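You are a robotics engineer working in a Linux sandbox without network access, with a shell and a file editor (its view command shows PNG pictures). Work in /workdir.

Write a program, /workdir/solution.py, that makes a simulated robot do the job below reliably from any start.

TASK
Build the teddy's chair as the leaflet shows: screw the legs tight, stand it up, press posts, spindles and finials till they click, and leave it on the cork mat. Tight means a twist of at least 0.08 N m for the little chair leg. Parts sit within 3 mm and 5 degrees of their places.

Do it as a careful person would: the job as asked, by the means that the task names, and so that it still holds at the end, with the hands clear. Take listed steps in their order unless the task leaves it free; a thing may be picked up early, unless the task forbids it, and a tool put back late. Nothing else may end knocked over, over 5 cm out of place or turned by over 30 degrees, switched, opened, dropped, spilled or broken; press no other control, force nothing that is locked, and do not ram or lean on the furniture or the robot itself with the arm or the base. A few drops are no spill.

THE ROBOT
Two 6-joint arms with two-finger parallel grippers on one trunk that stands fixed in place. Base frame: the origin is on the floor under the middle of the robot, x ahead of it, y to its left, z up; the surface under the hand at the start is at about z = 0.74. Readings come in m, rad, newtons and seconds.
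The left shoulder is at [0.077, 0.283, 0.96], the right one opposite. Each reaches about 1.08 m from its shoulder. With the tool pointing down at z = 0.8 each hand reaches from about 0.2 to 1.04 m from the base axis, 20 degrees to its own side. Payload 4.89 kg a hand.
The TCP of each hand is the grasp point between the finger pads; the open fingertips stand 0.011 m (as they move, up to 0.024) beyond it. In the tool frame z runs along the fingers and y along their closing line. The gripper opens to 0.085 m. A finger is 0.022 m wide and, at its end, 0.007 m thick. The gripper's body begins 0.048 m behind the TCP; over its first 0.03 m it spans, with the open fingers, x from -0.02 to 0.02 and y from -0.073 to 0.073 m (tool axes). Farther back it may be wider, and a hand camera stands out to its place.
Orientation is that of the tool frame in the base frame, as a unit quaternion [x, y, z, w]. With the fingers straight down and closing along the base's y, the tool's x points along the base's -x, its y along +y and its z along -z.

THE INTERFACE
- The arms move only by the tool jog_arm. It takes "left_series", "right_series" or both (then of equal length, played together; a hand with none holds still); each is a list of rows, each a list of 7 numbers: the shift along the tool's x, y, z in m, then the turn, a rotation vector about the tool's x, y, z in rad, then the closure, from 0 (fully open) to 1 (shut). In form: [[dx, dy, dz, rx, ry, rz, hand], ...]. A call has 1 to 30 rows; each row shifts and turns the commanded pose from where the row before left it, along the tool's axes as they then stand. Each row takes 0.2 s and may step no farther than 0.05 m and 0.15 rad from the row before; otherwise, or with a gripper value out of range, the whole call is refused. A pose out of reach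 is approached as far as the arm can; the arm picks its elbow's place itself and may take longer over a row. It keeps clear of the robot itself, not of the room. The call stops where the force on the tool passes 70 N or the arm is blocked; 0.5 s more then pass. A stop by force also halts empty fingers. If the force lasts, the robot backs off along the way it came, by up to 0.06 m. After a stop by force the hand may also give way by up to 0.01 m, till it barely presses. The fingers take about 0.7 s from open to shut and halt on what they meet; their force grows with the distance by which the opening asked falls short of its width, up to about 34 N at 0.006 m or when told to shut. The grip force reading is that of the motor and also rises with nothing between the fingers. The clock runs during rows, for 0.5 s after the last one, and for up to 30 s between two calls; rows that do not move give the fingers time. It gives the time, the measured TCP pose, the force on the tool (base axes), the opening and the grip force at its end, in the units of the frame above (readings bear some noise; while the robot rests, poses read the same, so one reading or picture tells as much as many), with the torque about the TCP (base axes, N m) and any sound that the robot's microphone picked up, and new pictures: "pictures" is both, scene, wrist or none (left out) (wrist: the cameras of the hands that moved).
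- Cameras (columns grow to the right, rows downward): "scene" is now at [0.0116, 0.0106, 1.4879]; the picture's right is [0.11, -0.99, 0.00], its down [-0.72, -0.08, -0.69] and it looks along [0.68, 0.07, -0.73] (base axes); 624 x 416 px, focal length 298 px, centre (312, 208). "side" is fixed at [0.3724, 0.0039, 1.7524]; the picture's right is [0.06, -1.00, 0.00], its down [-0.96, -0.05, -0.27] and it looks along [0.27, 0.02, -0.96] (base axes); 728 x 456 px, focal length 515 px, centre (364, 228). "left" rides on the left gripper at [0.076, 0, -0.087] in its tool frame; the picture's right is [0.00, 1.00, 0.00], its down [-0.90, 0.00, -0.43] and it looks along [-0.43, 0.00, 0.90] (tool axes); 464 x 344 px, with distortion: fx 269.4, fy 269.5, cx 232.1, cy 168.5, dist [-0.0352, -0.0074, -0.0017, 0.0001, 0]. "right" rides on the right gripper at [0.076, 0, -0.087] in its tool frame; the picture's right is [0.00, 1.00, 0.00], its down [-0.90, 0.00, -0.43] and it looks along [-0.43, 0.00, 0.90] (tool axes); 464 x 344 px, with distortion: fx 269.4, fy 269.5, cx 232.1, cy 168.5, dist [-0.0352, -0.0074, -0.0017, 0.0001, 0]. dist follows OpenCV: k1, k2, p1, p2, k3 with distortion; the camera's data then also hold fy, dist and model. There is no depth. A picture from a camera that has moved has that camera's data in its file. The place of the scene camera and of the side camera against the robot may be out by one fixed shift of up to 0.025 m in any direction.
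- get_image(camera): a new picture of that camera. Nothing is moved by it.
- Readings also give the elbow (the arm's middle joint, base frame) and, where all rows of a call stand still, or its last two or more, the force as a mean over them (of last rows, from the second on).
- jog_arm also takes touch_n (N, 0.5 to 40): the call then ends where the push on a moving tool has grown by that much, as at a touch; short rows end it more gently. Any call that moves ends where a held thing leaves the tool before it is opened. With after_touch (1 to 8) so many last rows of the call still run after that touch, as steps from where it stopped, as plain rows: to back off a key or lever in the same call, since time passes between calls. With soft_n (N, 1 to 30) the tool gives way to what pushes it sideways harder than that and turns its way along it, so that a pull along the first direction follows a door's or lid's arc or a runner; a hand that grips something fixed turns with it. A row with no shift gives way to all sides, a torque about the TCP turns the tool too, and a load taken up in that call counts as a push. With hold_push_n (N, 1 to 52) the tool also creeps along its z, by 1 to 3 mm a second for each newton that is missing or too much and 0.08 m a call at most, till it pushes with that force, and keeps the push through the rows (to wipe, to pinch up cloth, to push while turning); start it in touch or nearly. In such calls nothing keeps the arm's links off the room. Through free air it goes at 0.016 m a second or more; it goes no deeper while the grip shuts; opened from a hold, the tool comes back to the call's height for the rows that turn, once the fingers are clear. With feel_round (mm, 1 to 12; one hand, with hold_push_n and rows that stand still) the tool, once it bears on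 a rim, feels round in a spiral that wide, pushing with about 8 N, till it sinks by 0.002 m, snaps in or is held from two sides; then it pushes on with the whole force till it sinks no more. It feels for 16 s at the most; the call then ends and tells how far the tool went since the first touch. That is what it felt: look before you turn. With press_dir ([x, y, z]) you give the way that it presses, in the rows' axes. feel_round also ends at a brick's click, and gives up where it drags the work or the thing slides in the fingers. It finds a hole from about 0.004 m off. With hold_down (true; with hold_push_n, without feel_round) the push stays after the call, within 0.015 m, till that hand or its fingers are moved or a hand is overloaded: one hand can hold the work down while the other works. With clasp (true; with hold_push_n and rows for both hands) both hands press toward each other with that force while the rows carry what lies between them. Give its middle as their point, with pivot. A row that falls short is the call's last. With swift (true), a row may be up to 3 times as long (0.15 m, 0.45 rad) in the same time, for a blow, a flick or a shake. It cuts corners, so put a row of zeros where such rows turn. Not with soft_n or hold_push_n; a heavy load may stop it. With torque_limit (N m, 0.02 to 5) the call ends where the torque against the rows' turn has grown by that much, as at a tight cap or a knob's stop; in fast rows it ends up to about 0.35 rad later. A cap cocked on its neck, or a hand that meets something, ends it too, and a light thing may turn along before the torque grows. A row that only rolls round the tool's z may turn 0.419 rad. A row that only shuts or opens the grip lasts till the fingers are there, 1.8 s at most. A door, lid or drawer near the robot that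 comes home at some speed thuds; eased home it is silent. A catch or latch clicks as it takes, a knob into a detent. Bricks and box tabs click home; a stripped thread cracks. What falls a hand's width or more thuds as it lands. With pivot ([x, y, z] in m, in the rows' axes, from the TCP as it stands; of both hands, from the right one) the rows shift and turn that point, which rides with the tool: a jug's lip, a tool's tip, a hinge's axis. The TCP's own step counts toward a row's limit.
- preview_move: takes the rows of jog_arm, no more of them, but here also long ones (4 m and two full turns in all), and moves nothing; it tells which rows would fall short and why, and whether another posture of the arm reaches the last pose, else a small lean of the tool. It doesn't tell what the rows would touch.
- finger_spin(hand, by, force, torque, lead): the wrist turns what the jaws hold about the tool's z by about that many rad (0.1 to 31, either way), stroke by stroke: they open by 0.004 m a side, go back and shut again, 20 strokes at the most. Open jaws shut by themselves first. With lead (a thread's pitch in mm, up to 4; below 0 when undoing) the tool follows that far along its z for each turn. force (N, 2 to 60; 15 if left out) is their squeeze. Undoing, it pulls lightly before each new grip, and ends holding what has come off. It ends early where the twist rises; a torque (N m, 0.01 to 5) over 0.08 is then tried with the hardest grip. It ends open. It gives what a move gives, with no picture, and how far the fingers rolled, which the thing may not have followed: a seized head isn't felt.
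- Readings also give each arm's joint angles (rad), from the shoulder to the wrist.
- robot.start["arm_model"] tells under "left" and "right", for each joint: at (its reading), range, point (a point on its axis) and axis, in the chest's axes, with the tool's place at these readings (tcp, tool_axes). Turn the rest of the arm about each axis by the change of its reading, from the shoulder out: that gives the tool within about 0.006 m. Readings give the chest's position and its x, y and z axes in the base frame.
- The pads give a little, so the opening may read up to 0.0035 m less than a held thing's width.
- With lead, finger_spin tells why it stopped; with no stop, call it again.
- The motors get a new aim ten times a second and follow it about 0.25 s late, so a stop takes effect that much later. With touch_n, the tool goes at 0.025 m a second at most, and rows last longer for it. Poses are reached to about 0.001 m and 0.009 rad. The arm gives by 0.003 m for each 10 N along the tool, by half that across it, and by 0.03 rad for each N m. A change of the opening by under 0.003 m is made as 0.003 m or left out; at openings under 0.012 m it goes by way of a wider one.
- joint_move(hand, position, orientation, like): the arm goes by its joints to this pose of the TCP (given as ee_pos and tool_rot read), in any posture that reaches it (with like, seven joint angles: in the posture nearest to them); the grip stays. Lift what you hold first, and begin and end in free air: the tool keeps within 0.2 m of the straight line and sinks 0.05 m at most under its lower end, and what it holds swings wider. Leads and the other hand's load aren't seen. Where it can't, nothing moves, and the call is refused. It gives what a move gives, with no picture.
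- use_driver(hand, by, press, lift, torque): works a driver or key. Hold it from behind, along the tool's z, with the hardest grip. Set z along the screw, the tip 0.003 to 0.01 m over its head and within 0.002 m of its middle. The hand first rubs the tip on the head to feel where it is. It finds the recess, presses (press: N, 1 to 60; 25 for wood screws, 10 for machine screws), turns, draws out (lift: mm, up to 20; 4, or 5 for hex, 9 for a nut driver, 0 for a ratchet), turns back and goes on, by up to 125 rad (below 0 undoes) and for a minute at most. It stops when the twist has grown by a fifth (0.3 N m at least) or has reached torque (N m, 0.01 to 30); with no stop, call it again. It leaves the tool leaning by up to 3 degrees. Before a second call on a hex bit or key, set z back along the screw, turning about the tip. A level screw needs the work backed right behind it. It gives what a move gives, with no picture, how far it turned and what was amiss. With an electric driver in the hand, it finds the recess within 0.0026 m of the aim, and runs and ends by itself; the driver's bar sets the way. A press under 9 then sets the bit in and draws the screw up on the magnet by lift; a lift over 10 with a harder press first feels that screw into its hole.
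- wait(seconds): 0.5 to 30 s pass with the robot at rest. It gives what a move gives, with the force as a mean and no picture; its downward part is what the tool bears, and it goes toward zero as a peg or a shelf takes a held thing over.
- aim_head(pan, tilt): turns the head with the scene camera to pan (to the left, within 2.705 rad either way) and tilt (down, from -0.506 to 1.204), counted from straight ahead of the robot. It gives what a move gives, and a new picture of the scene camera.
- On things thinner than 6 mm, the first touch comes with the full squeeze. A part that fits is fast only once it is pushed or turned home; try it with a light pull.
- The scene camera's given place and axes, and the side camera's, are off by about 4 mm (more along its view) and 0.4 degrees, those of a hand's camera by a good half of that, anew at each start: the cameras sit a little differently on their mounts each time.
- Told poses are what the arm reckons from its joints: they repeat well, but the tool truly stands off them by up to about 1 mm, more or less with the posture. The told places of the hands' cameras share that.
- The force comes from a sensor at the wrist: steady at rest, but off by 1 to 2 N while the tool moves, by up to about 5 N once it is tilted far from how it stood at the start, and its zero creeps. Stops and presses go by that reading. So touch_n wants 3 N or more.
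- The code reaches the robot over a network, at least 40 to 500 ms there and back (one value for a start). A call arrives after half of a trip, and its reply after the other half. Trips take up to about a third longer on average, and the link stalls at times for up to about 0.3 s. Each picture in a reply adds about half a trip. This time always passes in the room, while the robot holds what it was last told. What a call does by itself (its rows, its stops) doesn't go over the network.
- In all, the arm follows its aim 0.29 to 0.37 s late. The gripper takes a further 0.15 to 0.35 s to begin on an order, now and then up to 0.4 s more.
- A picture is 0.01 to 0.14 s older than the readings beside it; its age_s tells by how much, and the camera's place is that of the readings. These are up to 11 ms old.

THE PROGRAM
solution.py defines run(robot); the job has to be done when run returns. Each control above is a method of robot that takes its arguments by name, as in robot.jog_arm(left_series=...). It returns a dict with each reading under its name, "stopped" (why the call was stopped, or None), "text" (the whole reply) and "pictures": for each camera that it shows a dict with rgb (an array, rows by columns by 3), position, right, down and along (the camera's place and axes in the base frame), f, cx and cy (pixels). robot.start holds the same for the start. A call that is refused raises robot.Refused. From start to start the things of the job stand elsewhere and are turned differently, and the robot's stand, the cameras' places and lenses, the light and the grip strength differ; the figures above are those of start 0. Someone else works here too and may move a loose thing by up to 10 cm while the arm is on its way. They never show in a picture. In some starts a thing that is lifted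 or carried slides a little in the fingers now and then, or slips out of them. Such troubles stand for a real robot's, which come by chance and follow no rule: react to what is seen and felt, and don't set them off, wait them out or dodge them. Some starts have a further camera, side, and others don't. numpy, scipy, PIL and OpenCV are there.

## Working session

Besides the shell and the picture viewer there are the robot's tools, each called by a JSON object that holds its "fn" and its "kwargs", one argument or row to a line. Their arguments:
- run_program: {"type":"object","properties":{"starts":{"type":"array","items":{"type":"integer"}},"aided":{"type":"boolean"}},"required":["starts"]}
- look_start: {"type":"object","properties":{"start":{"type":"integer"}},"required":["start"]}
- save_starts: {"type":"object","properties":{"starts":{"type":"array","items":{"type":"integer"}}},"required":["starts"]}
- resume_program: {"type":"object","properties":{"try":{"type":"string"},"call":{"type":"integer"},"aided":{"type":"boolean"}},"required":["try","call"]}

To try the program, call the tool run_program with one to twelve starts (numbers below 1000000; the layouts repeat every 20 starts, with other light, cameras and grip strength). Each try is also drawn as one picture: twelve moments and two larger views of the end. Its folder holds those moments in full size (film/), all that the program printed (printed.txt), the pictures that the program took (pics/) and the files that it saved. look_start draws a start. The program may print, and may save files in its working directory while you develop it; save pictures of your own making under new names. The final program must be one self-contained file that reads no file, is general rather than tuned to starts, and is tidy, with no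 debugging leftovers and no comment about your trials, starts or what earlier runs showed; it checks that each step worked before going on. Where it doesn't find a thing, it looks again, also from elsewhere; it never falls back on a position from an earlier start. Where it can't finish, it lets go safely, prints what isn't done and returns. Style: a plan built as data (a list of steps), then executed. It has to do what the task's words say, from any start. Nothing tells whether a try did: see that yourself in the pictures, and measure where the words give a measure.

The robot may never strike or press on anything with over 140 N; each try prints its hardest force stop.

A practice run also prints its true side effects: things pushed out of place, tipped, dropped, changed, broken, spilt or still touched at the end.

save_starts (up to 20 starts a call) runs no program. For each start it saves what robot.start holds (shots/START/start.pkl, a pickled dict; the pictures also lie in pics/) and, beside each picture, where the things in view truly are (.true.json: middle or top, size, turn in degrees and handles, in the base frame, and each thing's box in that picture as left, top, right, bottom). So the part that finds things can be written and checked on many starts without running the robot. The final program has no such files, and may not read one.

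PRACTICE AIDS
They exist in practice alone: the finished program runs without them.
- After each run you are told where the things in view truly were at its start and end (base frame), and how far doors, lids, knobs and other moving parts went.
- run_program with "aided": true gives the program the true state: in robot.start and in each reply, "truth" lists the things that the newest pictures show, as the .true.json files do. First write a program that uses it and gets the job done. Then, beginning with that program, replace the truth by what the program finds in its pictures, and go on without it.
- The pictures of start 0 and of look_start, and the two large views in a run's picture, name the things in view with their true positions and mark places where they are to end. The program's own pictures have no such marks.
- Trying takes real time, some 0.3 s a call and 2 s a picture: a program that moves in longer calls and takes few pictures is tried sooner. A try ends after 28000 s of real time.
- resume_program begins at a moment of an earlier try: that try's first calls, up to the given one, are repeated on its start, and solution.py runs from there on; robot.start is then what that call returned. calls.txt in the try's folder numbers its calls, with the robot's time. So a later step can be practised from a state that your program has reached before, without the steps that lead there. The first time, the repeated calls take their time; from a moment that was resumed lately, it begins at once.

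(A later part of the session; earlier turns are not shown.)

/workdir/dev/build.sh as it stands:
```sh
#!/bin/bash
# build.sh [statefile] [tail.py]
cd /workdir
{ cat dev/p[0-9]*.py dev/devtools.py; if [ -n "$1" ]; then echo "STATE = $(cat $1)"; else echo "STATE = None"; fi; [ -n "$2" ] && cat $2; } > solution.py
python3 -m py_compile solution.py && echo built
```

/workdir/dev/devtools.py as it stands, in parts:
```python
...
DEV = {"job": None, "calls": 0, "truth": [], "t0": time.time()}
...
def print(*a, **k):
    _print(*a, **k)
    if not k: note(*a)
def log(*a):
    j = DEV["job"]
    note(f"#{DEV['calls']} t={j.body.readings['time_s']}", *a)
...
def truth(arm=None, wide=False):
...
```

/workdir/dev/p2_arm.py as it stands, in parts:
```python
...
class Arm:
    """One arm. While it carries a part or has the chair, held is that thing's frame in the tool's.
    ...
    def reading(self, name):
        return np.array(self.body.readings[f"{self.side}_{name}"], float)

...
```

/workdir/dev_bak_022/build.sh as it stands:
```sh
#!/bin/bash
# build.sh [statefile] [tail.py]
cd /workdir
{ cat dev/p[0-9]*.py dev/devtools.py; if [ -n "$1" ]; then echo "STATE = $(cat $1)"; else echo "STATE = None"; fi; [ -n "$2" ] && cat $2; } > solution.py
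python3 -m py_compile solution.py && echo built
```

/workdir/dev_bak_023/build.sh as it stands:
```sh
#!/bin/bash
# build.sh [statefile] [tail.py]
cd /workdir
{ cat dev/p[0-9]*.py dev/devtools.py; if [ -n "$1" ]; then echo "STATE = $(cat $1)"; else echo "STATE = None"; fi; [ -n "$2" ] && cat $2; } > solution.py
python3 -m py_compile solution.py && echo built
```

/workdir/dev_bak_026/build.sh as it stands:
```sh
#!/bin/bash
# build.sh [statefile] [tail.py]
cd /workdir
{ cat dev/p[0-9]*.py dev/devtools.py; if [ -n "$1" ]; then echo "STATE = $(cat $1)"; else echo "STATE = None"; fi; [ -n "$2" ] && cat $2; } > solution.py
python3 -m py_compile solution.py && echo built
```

```bash
cd /workdir && ls runs/028_start48 runs/028_start48/film runs/028_start51 && ls runs/028_start48/pics | head -80 | tr '\n' ' '; sed -n 60,110p runs/028_start48/calls.txt | tr '\n' ';'
```

```text
runs/028_start48:
calls.txt
film
film.png
pics
printed.txt
solution.py

runs/028_start48/film:
00_0s.png
01_46s.png
02_92s.png
03_146s.png
04_208s.png
05_296s.png
06_409s.png
07_561s.png
08_742s.png
09_914s.png
10_1073s.png
11_1199s.png

runs/028_start51:
calls.txt
film
film.png
pics
printed.txt
solution.py
000_left.json 000_left.png 000_right.json 000_right.png 000_scene.json 000_scene.png 000_side.json 000_side.png 003_scene.json 003_scene.png 006_right.json 006_right.png 009_right.json 009_right.png 011_right.json 011_right.png 014_right.json 014_right.png 016_right.json 016_right.png 019_right.json 019_right.png 022_right.json 022_right.png 026_left.json 026_left.png 029_left.json 029_left.png 031_left.json 031_left.png 034_left.json 034_left.png 036_left.json 036_left.png 039_left.json 039_left.png 042_left.json 042_left.png 044_left.json 044_left.png 053_left.json 053_left.png 132_left.json 132_left.png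 134_left.json 134_left.png 139_left.json 139_left.png 146_left.json 146_left.png 191_left.json 191_left.png 198_left.json 198_left.png 212_left.json 212_left.png 248_left.json 248_left.png 255_left.json 255_left.png 300_right.json 300_right.png 325_right.json 325_right.png 327_right.json 327_right.png 334_right.json 334_right.png 346_right.json 346_right.png 353_right.json 353_right.png 365_right.json 365_right.png 372_right.json 372_right.png 386_right.json 386_right.png 393_right.json 393_right.png 60 138.1 s jog_arm;61 141.1 s jog_arm;62 144.8 s jog_arm;63 145.7 s jog_arm;64 146.6 s jog_arm;65 147.5 s jog_arm;66 149.1 s jog_arm;67 153.0 s jog_arm;68 154.5 s jog_arm;69 158.2 s jog_arm;70 159.1 s jog_arm;71 160.0 s jog_arm;72 160.9 s jog_arm;73 161.8 s jog_arm;74 162.8 s jog_arm;75 164.2 s jog_arm;76 168.2 s jog_arm;77 169.9 s jog_arm;78 173.6 s jog_arm;79 174.5 s jog_arm;80 175.6 s jog_arm;81 176.5 s jog_arm;82 178.0 s jog_arm;83 184.4 s jog_arm;84 185.9 s jog_arm;85 189.5 s jog_arm;86 190.4 s jog_arm;87 191.3 s jog_arm;88 192.6 s jog_arm;89 196.8 s jog_arm;90 198.5 s jog_arm;91 200.2 s jog_arm;92 201.1 s jog_arm;93 202.0 s jog_arm;94 202.9 s jog_arm;95 204.2 s jog_arm;96 208.3 s jog_arm;97 210.1 s jog_arm;98 211.8 s jog_arm;99 212.7 s jog_arm;100 213.6 s jog_arm;101 214.9 s jog_arm;102 218.4 s jog_arm;103 219.7 s jog_arm;104 221.2 s jog_arm;105 223.2 s jog_arm;106 224.1 s jog_arm;107 227.4 s jog_arm;108 228.3 s jog_arm;109 237.8 s wait;110 239.3 s wait;
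```

View /workdir/runs/028_start48/film.png

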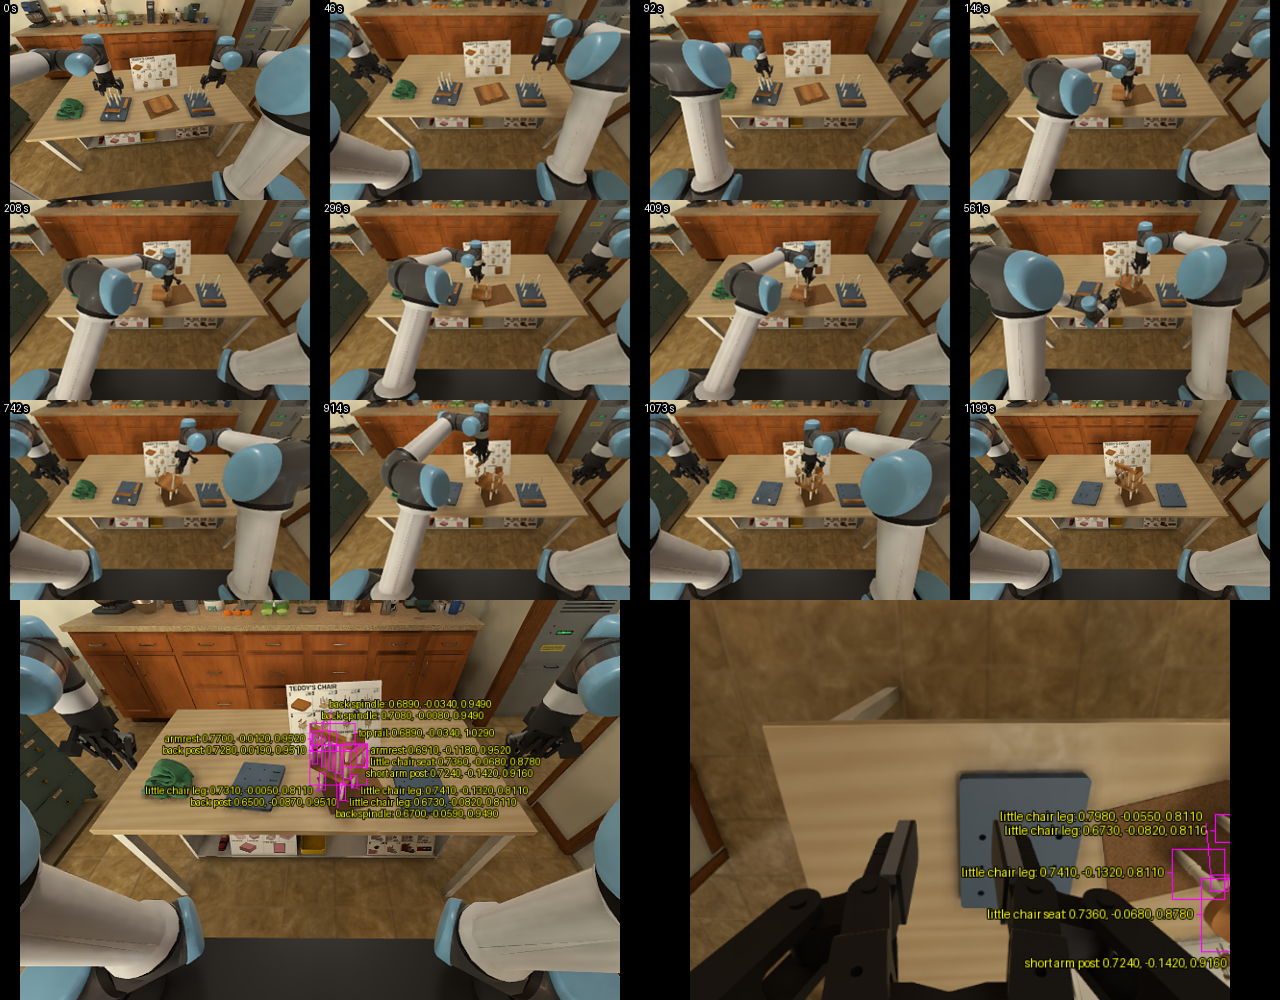

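```bash
cd /workdir && python3 - <<'EOF'
import cv2, numpy as np, json
names=['039_left','053_left','132_left','134_left','139_left','146_left','198_left','300_right','325_right']
ims=[]
for n in names:
    im=cv2.imread(f'runs/028_start48/pics/{n}.png')[::-1,::-1].copy(); cv2.putText(im,n,(5,20),0,.6,(0,255,255),2); ims.append(im)
cv2.imwrite('tmp/m48.png',np.vstack([np.hstack(ims[i:i+3]) for i in (0,3,6)]))
EOF
sed -n 108,150p runs/028_start48/calls.txt | tr '\n' ';'; cat runs/028_start48/pics/053_left.json | head -c 900
```

```text
108 228.3 s jog_arm;109 237.8 s wait;110 239.3 s wait;111 242.4 s jog_arm;112 243.3 s jog_arm;113 244.3 s jog_arm;114 248.6 s jog_arm;115 250.2 s jog_arm;116 251.9 s jog_arm;117 256.5 s jog_arm;118 257.4 s jog_arm;119 258.5 s jog_arm;120 262.2 s jog_arm;121 263.1 s jog_arm;122 264.0 s jog_arm;123 264.9 s jog_arm;124 265.9 s jog_arm;125 266.8 s jog_arm;126 267.7 s jog_arm;127 268.6 s jog_arm;128 269.5 s jog_arm;129 272.2 s jog_arm;130 275.7 s jog_arm;131 277.4 s jog_arm;132 281.1 s jog_arm;133 282.0 s jog_arm;134 283.0 s jog_arm;135 284.5 s jog_arm;136 288.9 s jog_arm;137 290.6 s jog_arm;138 294.3 s jog_arm;139 295.2 s jog_arm;140 296.1 s jog_arm;141 297.4 s jog_arm;142 301.6 s jog_arm;143 303.3 s jog_arm;144 307.2 s jog_arm;145 308.1 s jog_arm;146 309.0 s jog_arm;147 310.3 s jog_arm;148 314.2 s jog_arm;149 315.9 s jog_arm;150 319.6 s jog_arm;{"position": [0.6186, -0.0765, 0.9871], "right": [-0.2957, 0.9552, 0.0], "down": [0.8645, 0.2676, 0.4253], "along": [0.4064, 0.1258, -0.9051], "f": 269.4, "cx": 232.1, "cy": 168.5, "fy": 269.5, "dist": [-0.0352, -0.0074, -0.0017, 0.0001, 0], "model": "radial", "age_s": 0.116}
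```

View /workdir/tmp/m48.png

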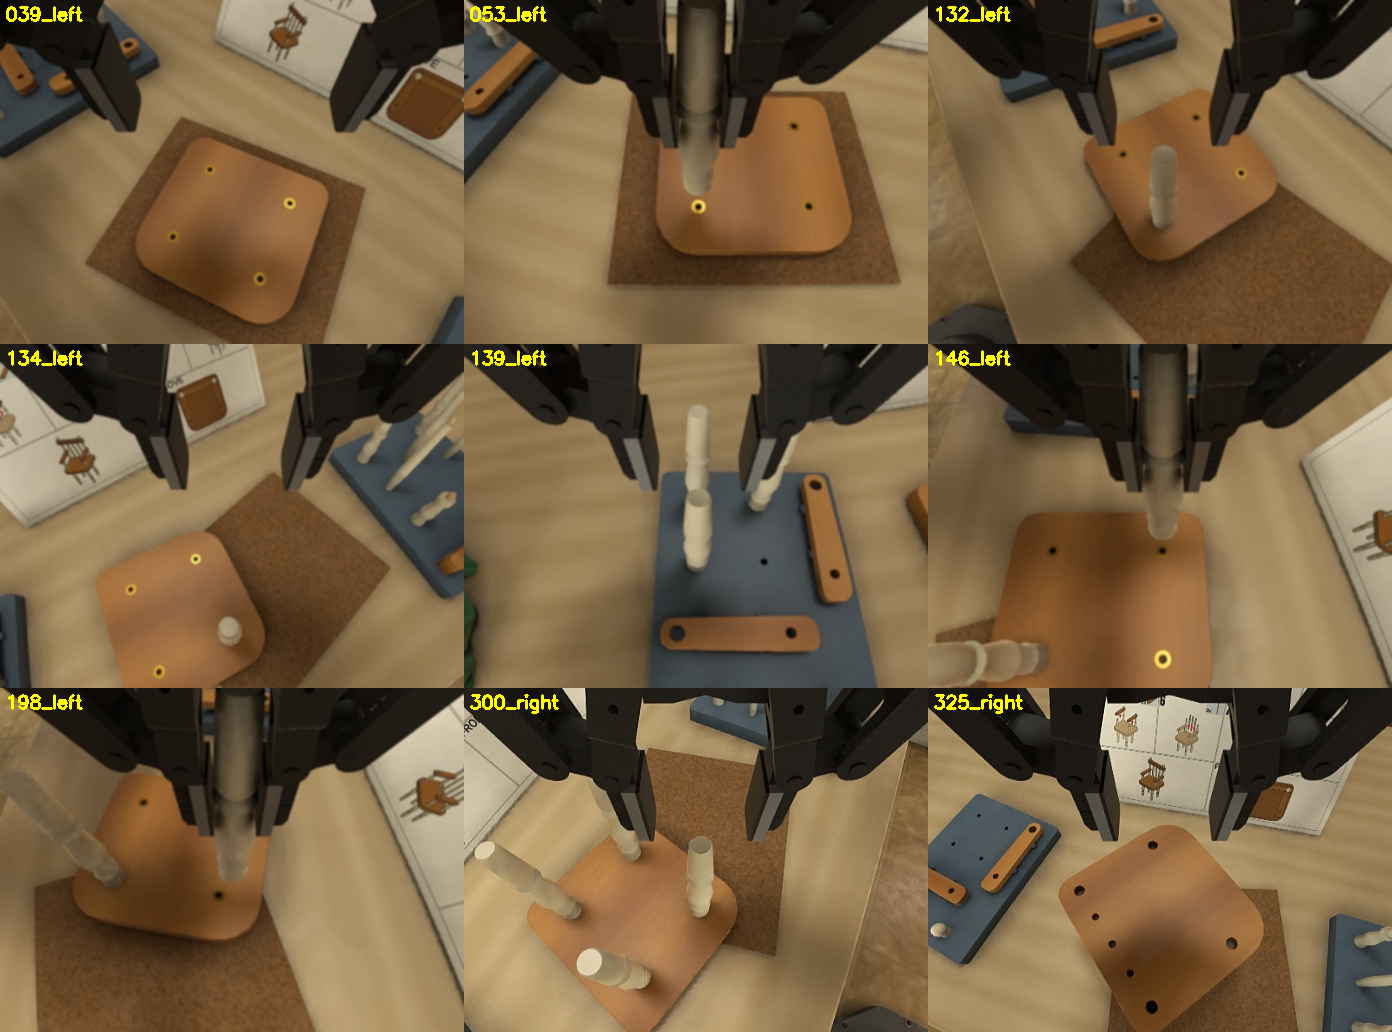

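```bash
cd /workdir && for r in runs/026_start3[3-9] runs/026_start4*; do echo $r $(grep "turned" $r/log.txt | grep -v None | sed 's/.*turned \([0-9.]*\) \[[^]]*\] \[\([^]]*\)\].*/\1:\2/' | awk '{printf "%s/%s ", $1, $NF}' | sed 's/:[-0-9.]*\//\//g') "|" $(grep " seat " $r/log.txt | head -5 | sed 's/.*yaw \([-0-9.]*\),.*/\1/' | tr '\n' ' '); done; grep turned runs/026_start33/log.txt | head -12 | cut -c1-250
cat > tmp/tail_leg.py <<'EOF'
DEV["last"] = 6
_play = Arm.play
def _logged(self, rows, **kw):
    r = _play(self, rows, **kw)
    if "torque_limit" in kw:
        log("stroke", len(rows), self.reading("force"), self.reading("ft_torque"), r["text"][:300].replace("\n", " | ")); truth()
    return r
Arm.play = _logged
EOF
bash dev/build.sh "" tmp/tail_leg.py
```

```text
runs/026_start33 24.98/-0.13 25.0/-0.15 24.96/-0.13 24.98/-0.15 | 18.00 19.45 19.43 #74 t=204.4 STEP 6 bring the seat within reach 19.78
runs/026_start34 24.98/-0.11 25.01/-0.1 24.99/-0.13 24.99/-0.12 | 15.00 14.54 14.50 #69 t=215.2 STEP 6 bring the seat within reach 14.25
runs/026_start35 24.95/-0.1 24.94/-0.07 24.96/-0.07 24.99/-0.08 | 21.00 20.72 21.05 #74 t=201.1 STEP 6 bring the seat within reach 20.75
runs/026_start36 25.0/-0.12 24.96/-0.1 24.98/-0.13 25.01/-0.17 | -15.00 -14.39 -14.10 #76 t=191.9 STEP 6 bring the seat within reach -13.94
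runs/026_start37 24.97/-0.09 25.03/-0.09 24.95/-0.07 24.93/-0.09 | 18.00 16.04 16.32 #74 t=201.4 STEP 6 bring the seat within reach 16.13
runs/026_start38 25.01/-0.1 24.98/-0.11 24.91/-0.12 24.98/-0.11 | -24.00 -24.50 -24.27 #78 t=195.8 STEP 6 bring the seat within reach -24.20
runs/026_start39 24.95/-0.11 25.0/-0.12 24.98/-0.14 24.97/-0.12 | 24.00 24.29 24.65 #74 t=192.3 STEP 6 bring the seat within reach 24.88
runs/026_start40 24.97/-0.1 24.94/-0.11 24.99/-0.1 24.99/-0.11 | -21.00 -19.97 -19.85 #72 t=210.5 STEP 6 bring the seat within reach -20.30
runs/026_start41 24.86/-0.11 24.98/-0.05 25.01/-0.05 24.93/-0.09 | 12.00 10.89 10.86 #78 t=212.1 STEP 6 bring the seat within reach 10.09
runs/026_start42 24.96/-0.08 25.04/-0.11 24.97/-0.09 24.98/-0.11 | -0.00 -1.32 -1.06 #79 t=206.2 STEP 6 bring the seat within reach -1.06
runs/026_start43 24.94/-0.11 24.93/-0.12 24.98/-0.11 25.02/-0.04 | 12.00 12.30 12.55 #76 t=192.9 STEP 6 bring the seat within reach 12.42
runs/026_start44 25.02/-0.11 25.02/-0.11 24.99/-0.1 24.99/-0.12 | -21.00 -22.25 -21.84 #73 t=219.0 STEP 6 bring the seat within reach -21.97
#47 t=144.0 turned 3.49 [ 1.68 -0.25  3.2 ] [ 0.16 -0.03  0.02] None
#54 t=158.6 turned 9.1 [ 0.38 -0.55  2.6 ] [0.13 0.14 0.02] None
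#60 t=173.0 turned 14.7 [-0.42 -0.65  1.2 ] [0.15 0.18 0.02] None
#66 t=186.8 turned 20.3 [-0.22 -0.55  0.6 ] [0.1  0.12 0.02] None
#72 t=201.3 turned 24.98 [-0.02 -0.75 -0.4 ] [ 0.11  0.17 -0.13] stopped in row 20 (left hand): the torque grew by the amount asked; the commanded pose is now the measured one
#91 t=242.8 turned 3.52 [0.62 0.65 3.4 ] [0.09 0.14 0.02] None
#97 t=256.8 turned 9.13 [0.82 0.65 1.9 ] [0.1  0.15 0.02] None
#103 t=271.1 turned 14.73 [ 0.12 -0.05  1.1 ] [0.1  0.2  0.02] None
#110 t=285.6 turned 20.34 [0.22 0.25 0.1 ] [0.15 0.25 0.02] None
#116 t=301.2 turned 25.0 [ 0.32 -0.15 -0.8 ] [ 0.1   0.12 -0.15] stopped in row 20 (left hand): the torque grew by the amount asked; the commanded pose is now the measured one
#138 t=345.1 turned 3.58 [ 1.   -0.38  3.9 ] [0.11 0.2  0.02] None
#144 t=359.0 turned 9.19 [ 0.2  -0.18  2.6 ] [0.15 0.23 0.01] None
built
```

{"fn": "run_program", "kwargs": {
  "starts": [48],
  "aided": true
}}

```text
start 48: the program ran to its end; ended at 194 s after 92 calls; force stops 0; side effects: none; picture: runs/029_start48/film.png
truly, at the start (base frame, m): cork mat top [0.744, -0.089, 0.744], turned -73.0 degrees; little chair seat middle [0.744, -0.089, 0.753], turned 107.0 degrees; armrest middle [0.778, 0.192, 0.773], turned -98.0 degrees; armrest middle [0.7, 0.292, 0.773], turned -8.0 degrees; top rail middle [0.63, -0.405, 0.777], turned -90.0 degrees; little chair leg middle [0.834, 0.309, 0.818], turned -98.0 degrees; little chair leg middle [0.825, 0.244, 0.818], turned -98.0 degrees; little chair leg middle [0.769, 0.317, 0.818], turned -98.0 degrees; little chair leg middle [0.761, 0.253, 0.818], turned -98.0 degrees; back post middle [0.81, -0.345, 0.824], turned -90.0 degrees; back post middle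 [0.81, -0.465, 0.824], turned -90.0 degrees; short arm post middle [0.695, -0.345, 0.789], turned -90.0 degrees; short arm post middle [0.695, -0.465, 0.789], turned -90.0 degrees; back spindle middle [0.753, -0.345, 0.821], turned -90.0 degrees; back spindle middle [0.78, -0.405, 0.821], turned -90.0 degrees; back spindle middle [0.753, -0.465, 0.821], turned -90.0 degrees
truly, at the end (base frame, m): cork mat top [0.744, -0.089, 0.744], turned -73.0 degrees; little chair seat middle [0.728, -0.078, 0.753], turned 108.0 degrees; armrest middle [0.778, 0.192, 0.773], turned -98.0 degrees; armrest middle [0.7, 0.292, 0.773], turned -8.0 degrees; top rail middle [0.63, -0.405, 0.777], turned -90.0 degrees; little chair leg middle [0.834, 0.309, 0.818], turned -98.0 degrees; little chair leg middle [0.825, 0.244, 0.818], turned -98.0 degrees; little chair leg middle [0.769, 0.317, 0.818], turned -98.0 degrees; little chair leg middle [0.674, -0.045, 0.82], turned -64.0 degrees; back post middle [0.81, -0.345, 0.824], turned -90.0 degrees; back post middle [0.81, -0.465, 0.824], turned -90.0 degrees; short arm post middle [0.695, -0.345, 0.789], turned -90.0 degrees; short arm post middle [0.695, -0.465, 0.789], turned -90.0 degrees; back spindle middle [0.753, -0.345, 0.821], turned -90.0 degrees; back spindle middle [0.78, -0.405, 0.821], turned -90.0 degrees; back spindle middle [0.753, -0.465, 0.821], turned -90.0 degrees
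```

```bash
cd /workdir && awk '/STEP 5/,0' runs/029_start48/log.txt | cut -c1-420; grep -n "^#[4-8][0-9] " runs/029_start48/trace.txt | cut -c1-120 | head -50
```

```text
#34 t=87.1 STEP 5 screw in part 1 (leg)
#36 t=90.5 tray 1.0 [-0.04  0.57  0.  ]
#36 t=90.5 part leg 0.92 [ 0.2  -0.06  0.  ] 0.0
#40 t=98.0 grip 0.0204
#41 t=99.8 carry 18 [899, 917, 917, 917, 917, 917, 899, 879, 879, 879, 879, 883, 883, 901, 901, 901, 901, 901] -2
#43 t=105.3 seat 0.99 0.98 [744.  -88.6 762. ] mm, yaw 17.30, tilt 0.00 [-0.3  -0.02  0.  ]
#43 t=105.3 collar 0.6704545454545454 [ 0.17  0.36 -0.  ]
    TRUEHELD [(array([ 0.03, -0.41,  0.4 ]), 179)] seat [(array([-0.04, -0.35, -9.  ]), -0.3, 180)]
#48 t=114.5 touch True [-0.75  0.47  3.9 ]
#49 t=117.3 stroke 9 [0.2 0.6 9.6] [0.09 0.01 0.03] time_s: 117.3 | left_ee_pos: [0.6899, -0.0549, 0.8506] | left_tool_rot: [0.998, -0.065, 0.002, 0.001] | left_force: [0.2, 0.6, 9.6] | left_ft_torque: [0.09, 0.01, 0.03] | left_gripper_width: 0.0204 | left_grip_force: 29.6 | left_joint angles: [0.475, 0.836, 0.0, 1.134, 1.974, 1.571, -2.796] | left_elbow: [0.3369, 0
    TRUE [('mat', [744, -89, 744], -73.0, None), ('seat', [744, -88, 753], 107.0, 180)]
#50 t=117.3 turned 3.57 [0.23 0.41 3.6 ] [0.09 0.01 0.03] None
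#55 t=128.9 stroke 14 [-1.3  1.4  7.3] [0.01 0.06 0.02] time_s: 128.9 | left_ee_pos: [0.69, -0.0551, 0.8483] | left_tool_rot: [0.998, -0.068, 0.001, 0.002] | left_force: [-1.3, 1.4, 7.3] | left_ft_torque: [0.01, 0.06, 0.02] | left_gripper_width: 0.0208 | left_grip_force: 29.7 | left_joint angles: [0.475, 0.84, 0.0, 1.136, 1.977, 1.567, -2.803] | left_elbow: [0.3378, 0.2
    TRUE [('mat', [744, -89, 744], -73.0, None), ('seat', [744, -89, 753], 107.0, 180)]
#56 t=128.9 turned 9.18 [0.33 0.21 1.3 ] [0.01 0.06 0.02] None
#63 t=143.1 stroke 14 [-1.7  1.7  9.1] [0.03 0.12 0.03] time_s: 143.1 | left_ee_pos: [0.6898, -0.0552, 0.8483] | left_tool_rot: [0.998, -0.066, 0.002, 0.001] | left_force: [-1.7, 1.7, 9.1] | left_ft_torque: [0.03, 0.12, 0.03] | left_gripper_width: 0.0212 | left_grip_force: 30.2 | left_joint angles: [0.475, 0.84, 0.0, 1.134, 1.977, 1.571, -2.8] | left_elbow: [0.338, 0.26
    TRUE [('mat', [744, -89, 744], -73.0, None), ('seat', [744, -89, 753], 107.0, 180)]
#64 t=143.1 turned 14.78 [0.13 0.11 1.3 ] [0.03 0.12 0.03] None
#70 t=156.0 stroke 14 [-1.5  1.7  7.7] [0.01 0.04 0.03] time_s: 156.0 | left_ee_pos: [0.6898, -0.0554, 0.8473] | left_tool_rot: [0.998, -0.065, 0.001, 0.001] | left_force: [-1.5, 1.7, 7.7] | left_ft_torque: [0.01, 0.04, 0.03] | left_gripper_width: 0.0204 | left_grip_force: 29.9 | left_joint angles: [0.476, 0.841, 0.0, 1.134, 1.977, 1.571, -2.798] | left_elbow: [0.338, 0
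    TRUE [('mat', [744, -89, 744], -73.0, None), ('seat', [744, -89, 753], 107.0, 180)]
#71 t=156.0 turned 20.38 [ 0.13 -0.09  0.3 ] [0.01 0.04 0.03] None
#76 t=169.2 stroke 27 [-0.1  0.2 -0.2] [-0.03  0.02 -0.06] time_s: 169.2 | left_ee_pos: [0.6895, -0.0559, 0.8461] | left_tool_rot: [0.907, 0.422, 0.001, 0.002] | left_force: [-0.1, 0.2, -0.2] | left_ft_torque: [-0.03, 0.02, -0.06] | left_gripper_width: 0.0208 | left_grip_force: 30.2 | left_joint angles: [0.476, 0.841, 0.0, 1.14, 1.984, 1.571, -1.794] | left_elbow: [0.338, 
    TRUE [('mat', [744, -89, 744], -73.0, None), ('seat', [744, -89, 753], 107.0, 180)]
#77 t=169.2 turned 24.97 [-0.17 -0.59 -0.9 ] [-0.03  0.02 -0.06] stopped in row 20 (left hand): the torque grew by the amount asked; the commanded pose is now the measured one
#79 t=171.9 STEP 6 bring the seat within reach
#81 t=178.6 seat 0.91 1.0 [744.2 -89.1 762. ] mm, yaw 17.46, tilt 0.00 [-0.   -0.46  0.  ]
#86 t=187.9 lifted [-0.6  0.4 -3.5] [0.05 0.07 0.  ]
    TRUE [('mat', [744, -89, 744], -73.0, None), ('seat', [744, -88, 760], 107.0, 179)]
#89 t=191.2 down [ 0.57 -0.76  0.18]
    TRUE [('mat', [744, -89, 744], -73.0, None), ('seat', [728, -78, 753], 108.0, 180)]
3:#45 settle [-0.76  0.06  0.7 ] [0. 0. 0.]
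4:#46 settle [-0.76  0.06  0.7 ] [0. 0. 0.]
5:#47 settle [ 0.24 -0.04 -0.1 ] [0. 0. 0.]
6:#52 settle [-0.13 -0.11  4.23] [0. 0. 0.]
7:#53 settle [ 0.17 -0.01  0.83] [0. 0. 0.]
8:#58 settle [0.17 0.09 5.54] [0. 0. 0.]
9:#59 settle [-0.03  0.09  1.04] [0. 0. 0.]
10:#60 settle [0.07 0.09 1.24] [0. 0. 0.]
11:#61 settle [ 0.07 -0.11  0.34] [0. 0. 0.]
12:#66 settle [-0.03 -0.01  4.54] [0. 0. 0.]
13:#67 settle [-0.03 -0.21  1.64] [0. 0. 0.]
14:#68 settle [-0.03 -0.01  0.64] [0. 0. 0.]
15:#73 settle [-0.23  0.09  5.15] [0. 0. 0.]
16:#74 settle [-0.03 -0.01  0.75] [0. 0. 0.]
17:#83 settle [-0.19 -0.9  -0.1 ] [0. 0. 0.]
18:#84 settle [-0.09  0.4   0.  ] [0. 0. 0.]
```

```bash
cd /workdir && sed -n 38,62p runs/028_start48/calls.txt | tr '\n' ';'; cat > solution.py <<'EOF'
def run(robot):
    print(robot.start["text"])
    r = robot.get_image(camera="scene")
    print([(t["name"], t.get("centre", t.get("top")), t["yaw"], t.get("tilt")) for t in r["truth"] if "seat" in t["name"] or "mat" in t["name"] or "leg" in t["name"]])
EOF
```

```text
38 99.7 s jog_arm;39 104.4 s jog_arm;40 105.3 s jog_arm;41 106.3 s jog_arm;42 110.1 s jog_arm;43 111.0 s jog_arm;44 111.9 s jog_arm;45 112.8 s jog_arm;46 113.7 s jog_arm;47 114.6 s jog_arm;48 115.5 s jog_arm;49 116.4 s jog_arm;50 117.3 s jog_arm;51 120.0 s jog_arm;52 122.8 s jog_arm;53 124.5 s jog_arm;54 128.2 s jog_arm;55 129.1 s jog_arm;56 130.1 s jog_arm;57 131.0 s jog_arm;58 131.9 s jog_arm;59 134.1 s jog_arm;60 138.1 s jog_arm;61 141.1 s jog_arm;62 144.8 s jog_arm;
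```

{"fn": "resume_program", "kwargs": {
  "try": "028_start48",
  "call": 76,
  "aided": true
}}

```text
start 48: the program ran to its end; ended at 168 s after 1 calls; force stops 0; side effects: wc leg3 is still touched; picture: runs/030_start48/film.png
truly, at the start (base frame, m): cork mat top [0.744, -0.089, 0.744], turned -73.0 degrees; little chair seat middle [0.744, -0.089, 0.753], turned 107.0 degrees; armrest middle [0.778, 0.192, 0.773], turned -98.0 degrees; armrest middle [0.7, 0.292, 0.773], turned -8.0 degrees; top rail middle [0.63, -0.405, 0.777], turned -90.0 degrees; little chair leg middle [0.834, 0.309, 0.818], turned -98.0 degrees; little chair leg middle [0.825, 0.244, 0.818], turned -98.0 degrees; little chair leg middle [0.769, 0.317, 0.818], turned -98.0 degrees; little chair leg middle [0.761, 0.253, 0.818], turned -98.0 degrees; back post middle [0.81, -0.345, 0.824], turned -90.0 degrees; back post middle [0.81, -0.465, 0.824], turned -90.0 degrees; short arm post middle [0.695, -0.345, 0.789], turned -90.0 degrees; short arm post middle [0.695, -0.465, 0.789], turned -90.0 degrees; back spindle middle [0.753, -0.345, 0.821], turned -90.0 degrees; back spindle middle [0.78, -0.405, 0.821], turned -90.0 degrees; back spindle middle [0.753, -0.465, 0.821], turned -90.0 degrees
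truly, at the end (base frame, m): cork mat top [0.727, -0.129, 0.744], turned -74.0 degrees; little chair seat middle [0.739, -0.015, 0.753], turned 178.0 degrees; armrest middle [0.778, 0.192, 0.773], turned -98.0 degrees; armrest middle [0.7, 0.292, 0.773], turned -8.0 degrees; top rail middle [0.63, -0.405, 0.777], turned -90.0 degrees; little chair leg middle [0.834, 0.309, 0.818], turned -98.0 degrees; little chair leg middle [0.825, 0.244, 0.818], turned -98.0 degrees; little chair leg middle [0.769, 0.317, 0.818], turned -98.0 degrees; little chair leg middle [0.69, -0.055, 0.822], turned 145.0 degrees; back post middle [0.81, -0.345, 0.824], turned -90.0 degrees; back post middle [0.81, -0.465, 0.824], turned -90.0 degrees; short arm post middle [0.695, -0.345, 0.789], turned -90.0 degrees; short arm post middle [0.695, -0.465, 0.789], turned -90.0 degrees; back spindle middle [0.753, -0.345, 0.821], turned -90.0 degrees; back spindle middle [0.78, -0.405, 0.821], turned -90.0 degrees; back spindle middle [0.753, -0.465, 0.821], turned -90.0 degrees
time_s: 168.2
left_ee_pos: [0.6909, -0.0553, 0.8475]
left_tool_rot: [0.998, -0.065, 0.002, 0.002]
left_force: [1.1, -0.7, 8.0]
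left_ft_torque: [0.13, -0.05, 0.03]
left_gripper_width: 0.0204
left_grip_force: 29.3
left_joint angles: [0.475, 0.843, 0.0, 1.133, 1.977, 1.569, -2.798]
left_elbow: [0.339, 0.269, 1.243]
right_ee_pos: [0.4991, -0.5002, 1.0793]
right_tool_rot: [0.001, 1.0, 0.002, 0.001]
right_force: [0.7, -0.2, 0.2]
right_ft_torque: [0.02, 0.08, 0.01]
right_gripper_width: 0.0853
right_grip_force: 0.0
right_joint angles: [-0.487, -0.147, 0.0, 1.869, 1.723, 1.567, -0.485]
right_elbow: [0.0078, -0.385, 1.3799]
left joints allow a turn about the tool's z of: [0.175, -5.76]
chest position: [0.0, -0.0, 0.9601]
chest axes: [[1.0, 0.0, 0.0002], [0.0, 1.0, 0.0], [-0.0002, 0.0, 1.0]]
head pan, tilt: [0.002, 0.85]
[('cork mat', [0.727, -0.129, 0.744], -74.0, None), ('little chair seat', [0.739, -0.015, 0.753], 178.0, 180), ('little chair leg', [0.834, 0.309, 0.818], -98.0, 180), ('little chair leg', [0.825, 0.244, 0.818], -98.0, 180), ('little chair leg', [0.769, 0.317, 0.818], -98.0, 180), ('little chair leg', [0.69, -0.055, 0.822], 145.0, 180)]
```

{"fn": "resume_program", "kwargs": {
  "try": "028_start48",
  "call": 83,
  "aided": true
}}

```text
start 48: the program ran to its end; ended at 185 s after 1 calls; force stops 0; side effects: wc leg3 is still touched; picture: runs/031_start48/film.png
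truly, at the start (base frame, m): cork mat top [0.744, -0.089, 0.744], turned -73.0 degrees; little chair seat middle [0.744, -0.089, 0.753], turned 107.0 degrees; armrest middle [0.778, 0.192, 0.773], turned -98.0 degrees; armrest middle [0.7, 0.292, 0.773], turned -8.0 degrees; top rail middle [0.63, -0.405, 0.777], turned -90.0 degrees; little chair leg middle [0.834, 0.309, 0.818], turned -98.0 degrees; little chair leg middle [0.825, 0.244, 0.818], turned -98.0 degrees; little chair leg middle [0.769, 0.317, 0.818], turned -98.0 degrees; little chair leg middle [0.761, 0.253, 0.818], turned -98.0 degrees; back post middle [0.81, -0.345, 0.824], turned -90.0 degrees; back post middle [0.81, -0.465, 0.824], turned -90.0 degrees; short arm post middle [0.695, -0.345, 0.789], turned -90.0 degrees; short arm post middle [0.695, -0.465, 0.789], turned -90.0 degrees; back spindle middle [0.753, -0.345, 0.821], turned -90.0 degrees; back spindle middle [0.78, -0.405, 0.821], turned -90.0 degrees; back spindle middle [0.753, -0.465, 0.821], turned -90.0 degrees
truly, at the end (base frame, m): cork mat top [0.727, -0.13, 0.744], turned -74.0 degrees; little chair seat middle [0.739, -0.016, 0.753], turned 178.0 degrees; armrest middle [0.778, 0.192, 0.773], turned -98.0 degrees; top rail middle [0.63, -0.405, 0.777], turned -90.0 degrees; little chair leg middle [0.834, 0.309, 0.818], turned -98.0 degrees; little chair leg middle [0.825, 0.244, 0.818], turned -98.0 degrees; little chair leg middle [0.769, 0.317, 0.818], turned -98.0 degrees; little chair leg middle [0.69, -0.056, 0.821], turned -155.0 degrees; back post middle [0.81, -0.345, 0.824], turned -90.0 degrees; back post middle [0.81, -0.465, 0.824], turned -90.0 degrees; short arm post middle [0.695, -0.345,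 0.789], turned -90.0 degrees; short arm post middle [0.695, -0.465, 0.789], turned -90.0 degrees; back spindle middle [0.753, -0.345, 0.821], turned -90.0 degrees; back spindle middle [0.78, -0.405, 0.821], turned -90.0 degrees; back spindle middle [0.753, -0.465, 0.821], turned -90.0 degrees; finial middle [0.639, 0.234, 0.772], turned -98.0 degrees
time_s: 184.4
left_ee_pos: [0.6901, -0.0554, 0.847]
left_tool_rot: [0.993, 0.118, -0.001, 0.001]
left_force: [-1.6, -0.9, 7.6]
left_ft_torque: [0.0, 0.0, 0.03]
left_gripper_width: 0.0212
left_grip_force: 29.3
left_joint angles: [0.475, 0.843, 0.0, 1.131, 1.974, 1.569, -2.429]
left_elbow: [0.339, 0.269, 1.243]
right_ee_pos: [0.499, -0.5002, 1.0793]
right_tool_rot: [0.002, 1.0, 0.002, 0.001]
right_force: [0.6, 0.2, 0.0]
right_ft_torque: [-0.02, 0.07, 0.0]
right_gripper_width: 0.0853
right_grip_force: 0.0
right_joint angles: [-0.487, -0.147, 0.0, 1.869, 1.723, 1.567, -0.485]
right_elbow: [0.0078, -0.385, 1.3799]
left joints allow a turn about the tool's z of: [0.524, -5.411]
chest position: [-0.0001, -0.0, 0.9601]
chest axes: [[1.0, 0.0, 0.0002], [0.0, 1.0, 0.0], [-0.0002, 0.0, 1.0]]
head pan, tilt: [0.002, 0.85]
[('cork mat', [0.727, -0.13, 0.744], -74.0, None), ('little chair seat', [0.739, -0.016, 0.753], 178.0, 180), ('little chair leg', [0.834, 0.309, 0.818], -98.0, 180), ('little chair leg', [0.825, 0.244, 0.818], -98.0, 180), ('little chair leg', [0.769, 0.317, 0.818], -98.0, 180), ('little chair leg', [0.69, -0.056, 0.821], -155.0, 180)]
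```

{"fn": "resume_program", "kwargs": {
  "try": "028_start48",
  "call": 89,
  "aided": true
}}

```text
start 48: the program ran to its end; ended at 197 s after 1 calls; force stops 0; side effects: wc leg3 is still touched; picture: runs/032_start48/film.png
truly, at the start (base frame, m): cork mat top [0.744, -0.089, 0.744], turned -73.0 degrees; little chair seat middle [0.744, -0.089, 0.753], turned 107.0 degrees; armrest middle [0.778, 0.192, 0.773], turned -98.0 degrees; armrest middle [0.7, 0.292, 0.773], turned -8.0 degrees; top rail middle [0.63, -0.405, 0.777], turned -90.0 degrees; little chair leg middle [0.834, 0.309, 0.818], turned -98.0 degrees; little chair leg middle [0.825, 0.244, 0.818], turned -98.0 degrees; little chair leg middle [0.769, 0.317, 0.818], turned -98.0 degrees; little chair leg middle [0.761, 0.253, 0.818], turned -98.0 degrees; back post middle [0.81, -0.345, 0.824], turned -90.0 degrees; back post middle [0.81, -0.465, 0.824], turned -90.0 degrees; short arm post middle [0.695, -0.345, 0.789], turned -90.0 degrees; short arm post middle [0.695, -0.465, 0.789], turned -90.0 degrees; back spindle middle [0.753, -0.345, 0.821], turned -90.0 degrees; back spindle middle [0.78, -0.405, 0.821], turned -90.0 degrees; back spindle middle [0.753, -0.465, 0.821], turned -90.0 degrees
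truly, at the end (base frame, m): cork mat top [0.727, -0.13, 0.744], turned -74.0 degrees; little chair seat middle [0.739, -0.016, 0.753], turned 178.0 degrees; armrest middle [0.778, 0.192, 0.773], turned -98.0 degrees; top rail middle [0.63, -0.405, 0.777], turned -90.0 degrees; little chair leg middle [0.834, 0.309, 0.818], turned -98.0 degrees; little chair leg middle [0.825, 0.244, 0.818], turned -98.0 degrees; little chair leg middle [0.769, 0.317, 0.818], turned -98.0 degrees; little chair leg middle [0.69, -0.056, 0.821], turned 131.0 degrees; back post middle [0.81, -0.345, 0.824], turned -90.0 degrees; back post middle [0.81, -0.465, 0.824], turned -90.0 degrees; short arm post middle [0.695, -0.345, 0.789], turned -90.0 degrees; short arm post middle [0.695, -0.465, 0.789], turned -90.0 degrees; back spindle middle [0.753, -0.345, 0.821], turned -90.0 degrees; back spindle middle [0.78, -0.405, 0.821], turned -90.0 degrees; back spindle middle [0.753, -0.465, 0.821], turned -90.0 degrees; finial middle [0.639, 0.234, 0.772], turned -98.0 degrees
time_s: 196.8
left_ee_pos: [0.6904, -0.0549, 0.8461]
left_tool_rot: [-0.491, 0.871, -0.002, -0.001]
left_force: [0.1, 1.3, 8.9]
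left_ft_torque: [-0.03, 0.0, 0.03]
left_gripper_width: 0.0212
left_grip_force: 29.3
left_joint angles: [0.475, 0.843, 0.0, 1.136, 1.981, 1.567, 1.499]
left_elbow: [0.339, 0.269, 1.243]
right_ee_pos: [0.499, -0.5001, 1.0794]
right_tool_rot: [0.002, 1.0, 0.002, 0.001]
right_force: [0.8, 0.1, -0.1]
right_ft_torque: [-0.01, 0.1, 0.01]
right_gripper_width: 0.0853
right_grip_force: 0.0
right_joint angles: [-0.487, -0.147, 0.0, 1.869, 1.723, 1.567, -0.485]
right_elbow: [0.0078, -0.385, 1.3799]
left joints allow a turn about the tool's z of: [4.538, -1.571]
chest position: [-0.0001, -0.0, 0.9601]
chest axes: [[1.0, 0.0, 0.0002], [0.0, 1.0, 0.0], [-0.0002, 0.0, 1.0]]
head pan, tilt: [0.002, 0.85]
[('cork mat', [0.727, -0.13, 0.744], -74.0, None), ('little chair seat', [0.739, -0.016, 0.753], 178.0, 180), ('little chair leg', [0.834, 0.309, 0.818], -98.0, 180), ('little chair leg', [0.825, 0.244, 0.818], -98.0, 180), ('little chair leg', [0.769, 0.317, 0.818], -98.0, 180), ('little chair leg', [0.69, -0.056, 0.821], 131.0, 180)]
```

```bash
cd /workdir && cat > solution.py <<'EOF'
def run(robot):
    print([l for l in robot.start["text"].split("\n") if l.startswith(("left_ee", "left_tool", "left_f", "left_grip", "heard", "stop")) or ":" not in l[:30]], robot.start.get("stopped"))
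EOF
```

```text
(no output)
```

{"fn": "resume_program", "kwargs": {
  "try": "028_start48",
  "call": 52,
  "aided": true
}}

```text
start 48: the program ran to its end; ended at 123 s after 0 calls; force stops 0; side effects: wc leg3 is still touched; picture: runs/033_start48/film.png
truly, at the start (base frame, m): cork mat top [0.744, -0.089, 0.744], turned -73.0 degrees; little chair seat middle [0.744, -0.089, 0.753], turned 107.0 degrees; armrest middle [0.778, 0.192, 0.773], turned -98.0 degrees; armrest middle [0.7, 0.292, 0.773], turned -8.0 degrees; top rail middle [0.63, -0.405, 0.777], turned -90.0 degrees; little chair leg middle [0.834, 0.309, 0.818], turned -98.0 degrees; little chair leg middle [0.825, 0.244, 0.818], turned -98.0 degrees; little chair leg middle [0.769, 0.317, 0.818], turned -98.0 degrees; little chair leg middle [0.761, 0.253, 0.818], turned -98.0 degrees; back post middle [0.81, -0.345, 0.824], turned -90.0 degrees; back post middle [0.81, -0.465, 0.824], turned -90.0 degrees; short arm post middle [0.695, -0.345, 0.789], turned -90.0 degrees; short arm post middle [0.695, -0.465, 0.789], turned -90.0 degrees; back spindle middle [0.753, -0.345, 0.821], turned -90.0 degrees; back spindle middle [0.78, -0.405, 0.821], turned -90.0 degrees; back spindle middle [0.753, -0.465, 0.821], turned -90.0 degrees
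truly, at the end (base frame, m): cork mat top [0.744, -0.089, 0.744], turned -73.0 degrees; little chair seat middle [0.744, -0.089, 0.753], turned 107.0 degrees; armrest middle [0.778, 0.192, 0.773], turned -98.0 degrees; armrest middle [0.7, 0.292, 0.773], turned -8.0 degrees; top rail middle [0.63, -0.405, 0.777], turned -90.0 degrees; little chair leg middle [0.834, 0.309, 0.818], turned -98.0 degrees; little chair leg middle [0.825, 0.244, 0.818], turned -98.0 degrees; little chair leg middle [0.769, 0.317, 0.818], turned -98.0 degrees; little chair leg middle [0.69, -0.055, 0.824], turned 83.0 degrees; back post middle [0.81, -0.345, 0.824], turned -90.0 degrees; back post middle [0.81, -0.465, 0.824], turned -90.0 degrees; short arm post middle [0.695, -0.345, 0.789], turned -90.0 degrees; short arm post middle [0.695, -0.465, 0.789], turned -90.0 degrees; back spindle middle [0.753, -0.345, 0.821], turned -90.0 degrees; back spindle middle [0.78, -0.405, 0.821], turned -90.0 degrees; back spindle middle [0.753, -0.465, 0.821], turned -90.0 degrees
['left_ee_pos: [0.6906, -0.055, 0.8502]', 'left_tool_rot: [0.998, -0.064, 0.003, 0.0]', 'left_force: [1.5, -0.1, 8.8]', 'left_ft_torque: [0.1, 0.1, 0.03]', 'left_gripper_width: 0.0204', 'left_grip_force: 29.3', "left joints allow a turn about the tool's z of: [0.175, -5.76]"] None
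```

{"fn": "resume_program", "kwargs": {
  "try": "028_start48",
  "call": 60,
  "aided": true
}}

```text
start 48: the program ran to its end; ended at 138 s after 0 calls; force stops 0; side effects: wc leg3 is still touched; picture: runs/034_start48/film.png
truly, at the start (base frame, m): cork mat top [0.744, -0.089, 0.744], turned -73.0 degrees; little chair seat middle [0.744, -0.089, 0.753], turned 107.0 degrees; armrest middle [0.778, 0.192, 0.773], turned -98.0 degrees; armrest middle [0.7, 0.292, 0.773], turned -8.0 degrees; top rail middle [0.63, -0.405, 0.777], turned -90.0 degrees; little chair leg middle [0.834, 0.309, 0.818], turned -98.0 degrees; little chair leg middle [0.825, 0.244, 0.818], turned -98.0 degrees; little chair leg middle [0.769, 0.317, 0.818], turned -98.0 degrees; little chair leg middle [0.761, 0.253, 0.818], turned -98.0 degrees; back post middle [0.81, -0.345, 0.824], turned -90.0 degrees; back post middle [0.81, -0.465, 0.824], turned -90.0 degrees; short arm post middle [0.695, -0.345, 0.789], turned -90.0 degrees; short arm post middle [0.695, -0.465, 0.789], turned -90.0 degrees; back spindle middle [0.753, -0.345, 0.821], turned -90.0 degrees; back spindle middle [0.78, -0.405, 0.821], turned -90.0 degrees; back spindle middle [0.753, -0.465, 0.821], turned -90.0 degrees
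truly, at the end (base frame, m): cork mat top [0.727, -0.129, 0.744], turned -74.0 degrees; little chair seat middle [0.739, -0.015, 0.753], turned 178.0 degrees; armrest middle [0.778, 0.192, 0.773], turned -98.0 degrees; top rail middle [0.63, -0.405, 0.777], turned -90.0 degrees; little chair leg middle [0.834, 0.309, 0.818], turned -98.0 degrees; little chair leg middle [0.825, 0.244, 0.818], turned -98.0 degrees; little chair leg middle [0.769, 0.317, 0.818], turned -98.0 degrees; little chair leg middle [0.69, -0.055, 0.823], turned 114.0 degrees; back post middle [0.81, -0.345, 0.824], turned -90.0 degrees; back post middle [0.81, -0.465, 0.824], turned -90.0 degrees; short arm post middle [0.695, -0.345, 0.789], turned -90.0 degrees; short arm post middle [0.695, -0.465, 0.789], turned -90.0 degrees; back spindle middle [0.753, -0.345, 0.821], turned -90.0 degrees; back spindle middle [0.78, -0.405, 0.821], turned -90.0 degrees; back spindle middle [0.753, -0.465, 0.821], turned -90.0 degrees; finial middle [0.639, 0.234, 0.772], turned -98.0 degrees
['left_ee_pos: [0.6913, -0.055, 0.8441]', 'left_tool_rot: [0.998, -0.068, 0.004, 0.0]', 'left_force: [2.9, 0.8, 8.0]', 'left_ft_torque: [0.03, -0.06, 0.02]', 'left_gripper_width: 0.0208', 'left_grip_force: 29.3', "left joints allow a turn about the tool's z of: [0.175, -5.76]"] None
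```

```bash
cd /workdir && cat > solution.py <<'EOF'
def run(robot):
    print([l for l in robot.start["text"].split("\n") if l.startswith(("left_ee", "left_tool", "left_f", "left_grip", "heard", "stop")) or ":" not in l[:30]], robot.start.get("stopped"))
EOF
```

```text
(no output)
```

{"fn": "resume_program", "kwargs": {
  "try": "028_start48",
  "call": 54,
  "aided": true
}}

```text
start 48: the program ran to its end; ended at 128 s after 0 calls; force stops 0; side effects: none; picture: runs/035_start48/film.png
truly, at the start (base frame, m): cork mat top [0.744, -0.089, 0.744], turned -73.0 degrees; little chair seat middle [0.744, -0.089, 0.753], turned 107.0 degrees; armrest middle [0.778, 0.192, 0.773], turned -98.0 degrees; armrest middle [0.7, 0.292, 0.773], turned -8.0 degrees; top rail middle [0.63, -0.405, 0.777], turned -90.0 degrees; little chair leg middle [0.834, 0.309, 0.818], turned -98.0 degrees; little chair leg middle [0.825, 0.244, 0.818], turned -98.0 degrees; little chair leg middle [0.769, 0.317, 0.818], turned -98.0 degrees; little chair leg middle [0.761, 0.253, 0.818], turned -98.0 degrees; back post middle [0.81, -0.345, 0.824], turned -90.0 degrees; back post middle [0.81, -0.465, 0.824], turned -90.0 degrees; short arm post middle [0.695, -0.345, 0.789], turned -90.0 degrees; short arm post middle [0.695, -0.465, 0.789], turned -90.0 degrees; back spindle middle [0.753, -0.345, 0.821], turned -90.0 degrees; back spindle middle [0.78, -0.405, 0.821], turned -90.0 degrees; back spindle middle [0.753, -0.465, 0.821], turned -90.0 degrees
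truly, at the end (base frame, m): cork mat top [0.744, -0.089, 0.744], turned -73.0 degrees; little chair seat middle [0.744, -0.089, 0.753], turned 107.0 degrees; armrest middle [0.778, 0.192, 0.773], turned -98.0 degrees; top rail middle [0.63, -0.405, 0.777], turned -90.0 degrees; little chair leg middle [0.834, 0.309, 0.818], turned -98.0 degrees; little chair leg middle [0.825, 0.244, 0.818], turned -98.0 degrees; little chair leg middle [0.769, 0.317, 0.818], turned -98.0 degrees; little chair leg middle [0.69, -0.055, 0.824], turned 82.0 degrees; back post middle [0.81, -0.345, 0.824], turned -90.0 degrees; back post middle [0.81, -0.465, 0.824], turned -90.0 degrees; short arm post middle [0.695, -0.345, 0.789], turned -90.0 degrees; short arm post middle [0.695, -0.465, 0.789], turned -90.0 degrees; back spindle middle [0.753, -0.345, 0.821], turned -90.0 degrees; back spindle middle [0.78, -0.405, 0.821], turned -90.0 degrees; back spindle middle [0.753, -0.465, 0.821], turned -90.0 degrees; finial middle [0.639, 0.234, 0.772], turned -98.0 degrees
['left_ee_pos: [0.6897, -0.0552, 0.8456]', 'left_tool_rot: [0.918, -0.396, -0.001, 0.001]', 'left_force: [0.2, 0.1, 0.0]', 'left_ft_torque: [0.01, 0.02, 0.01]', 'left_gripper_width: 0.0304', 'left_grip_force: 0.1', "left joints allow a turn about the tool's z of: [5.76, -0.175]"] None
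```

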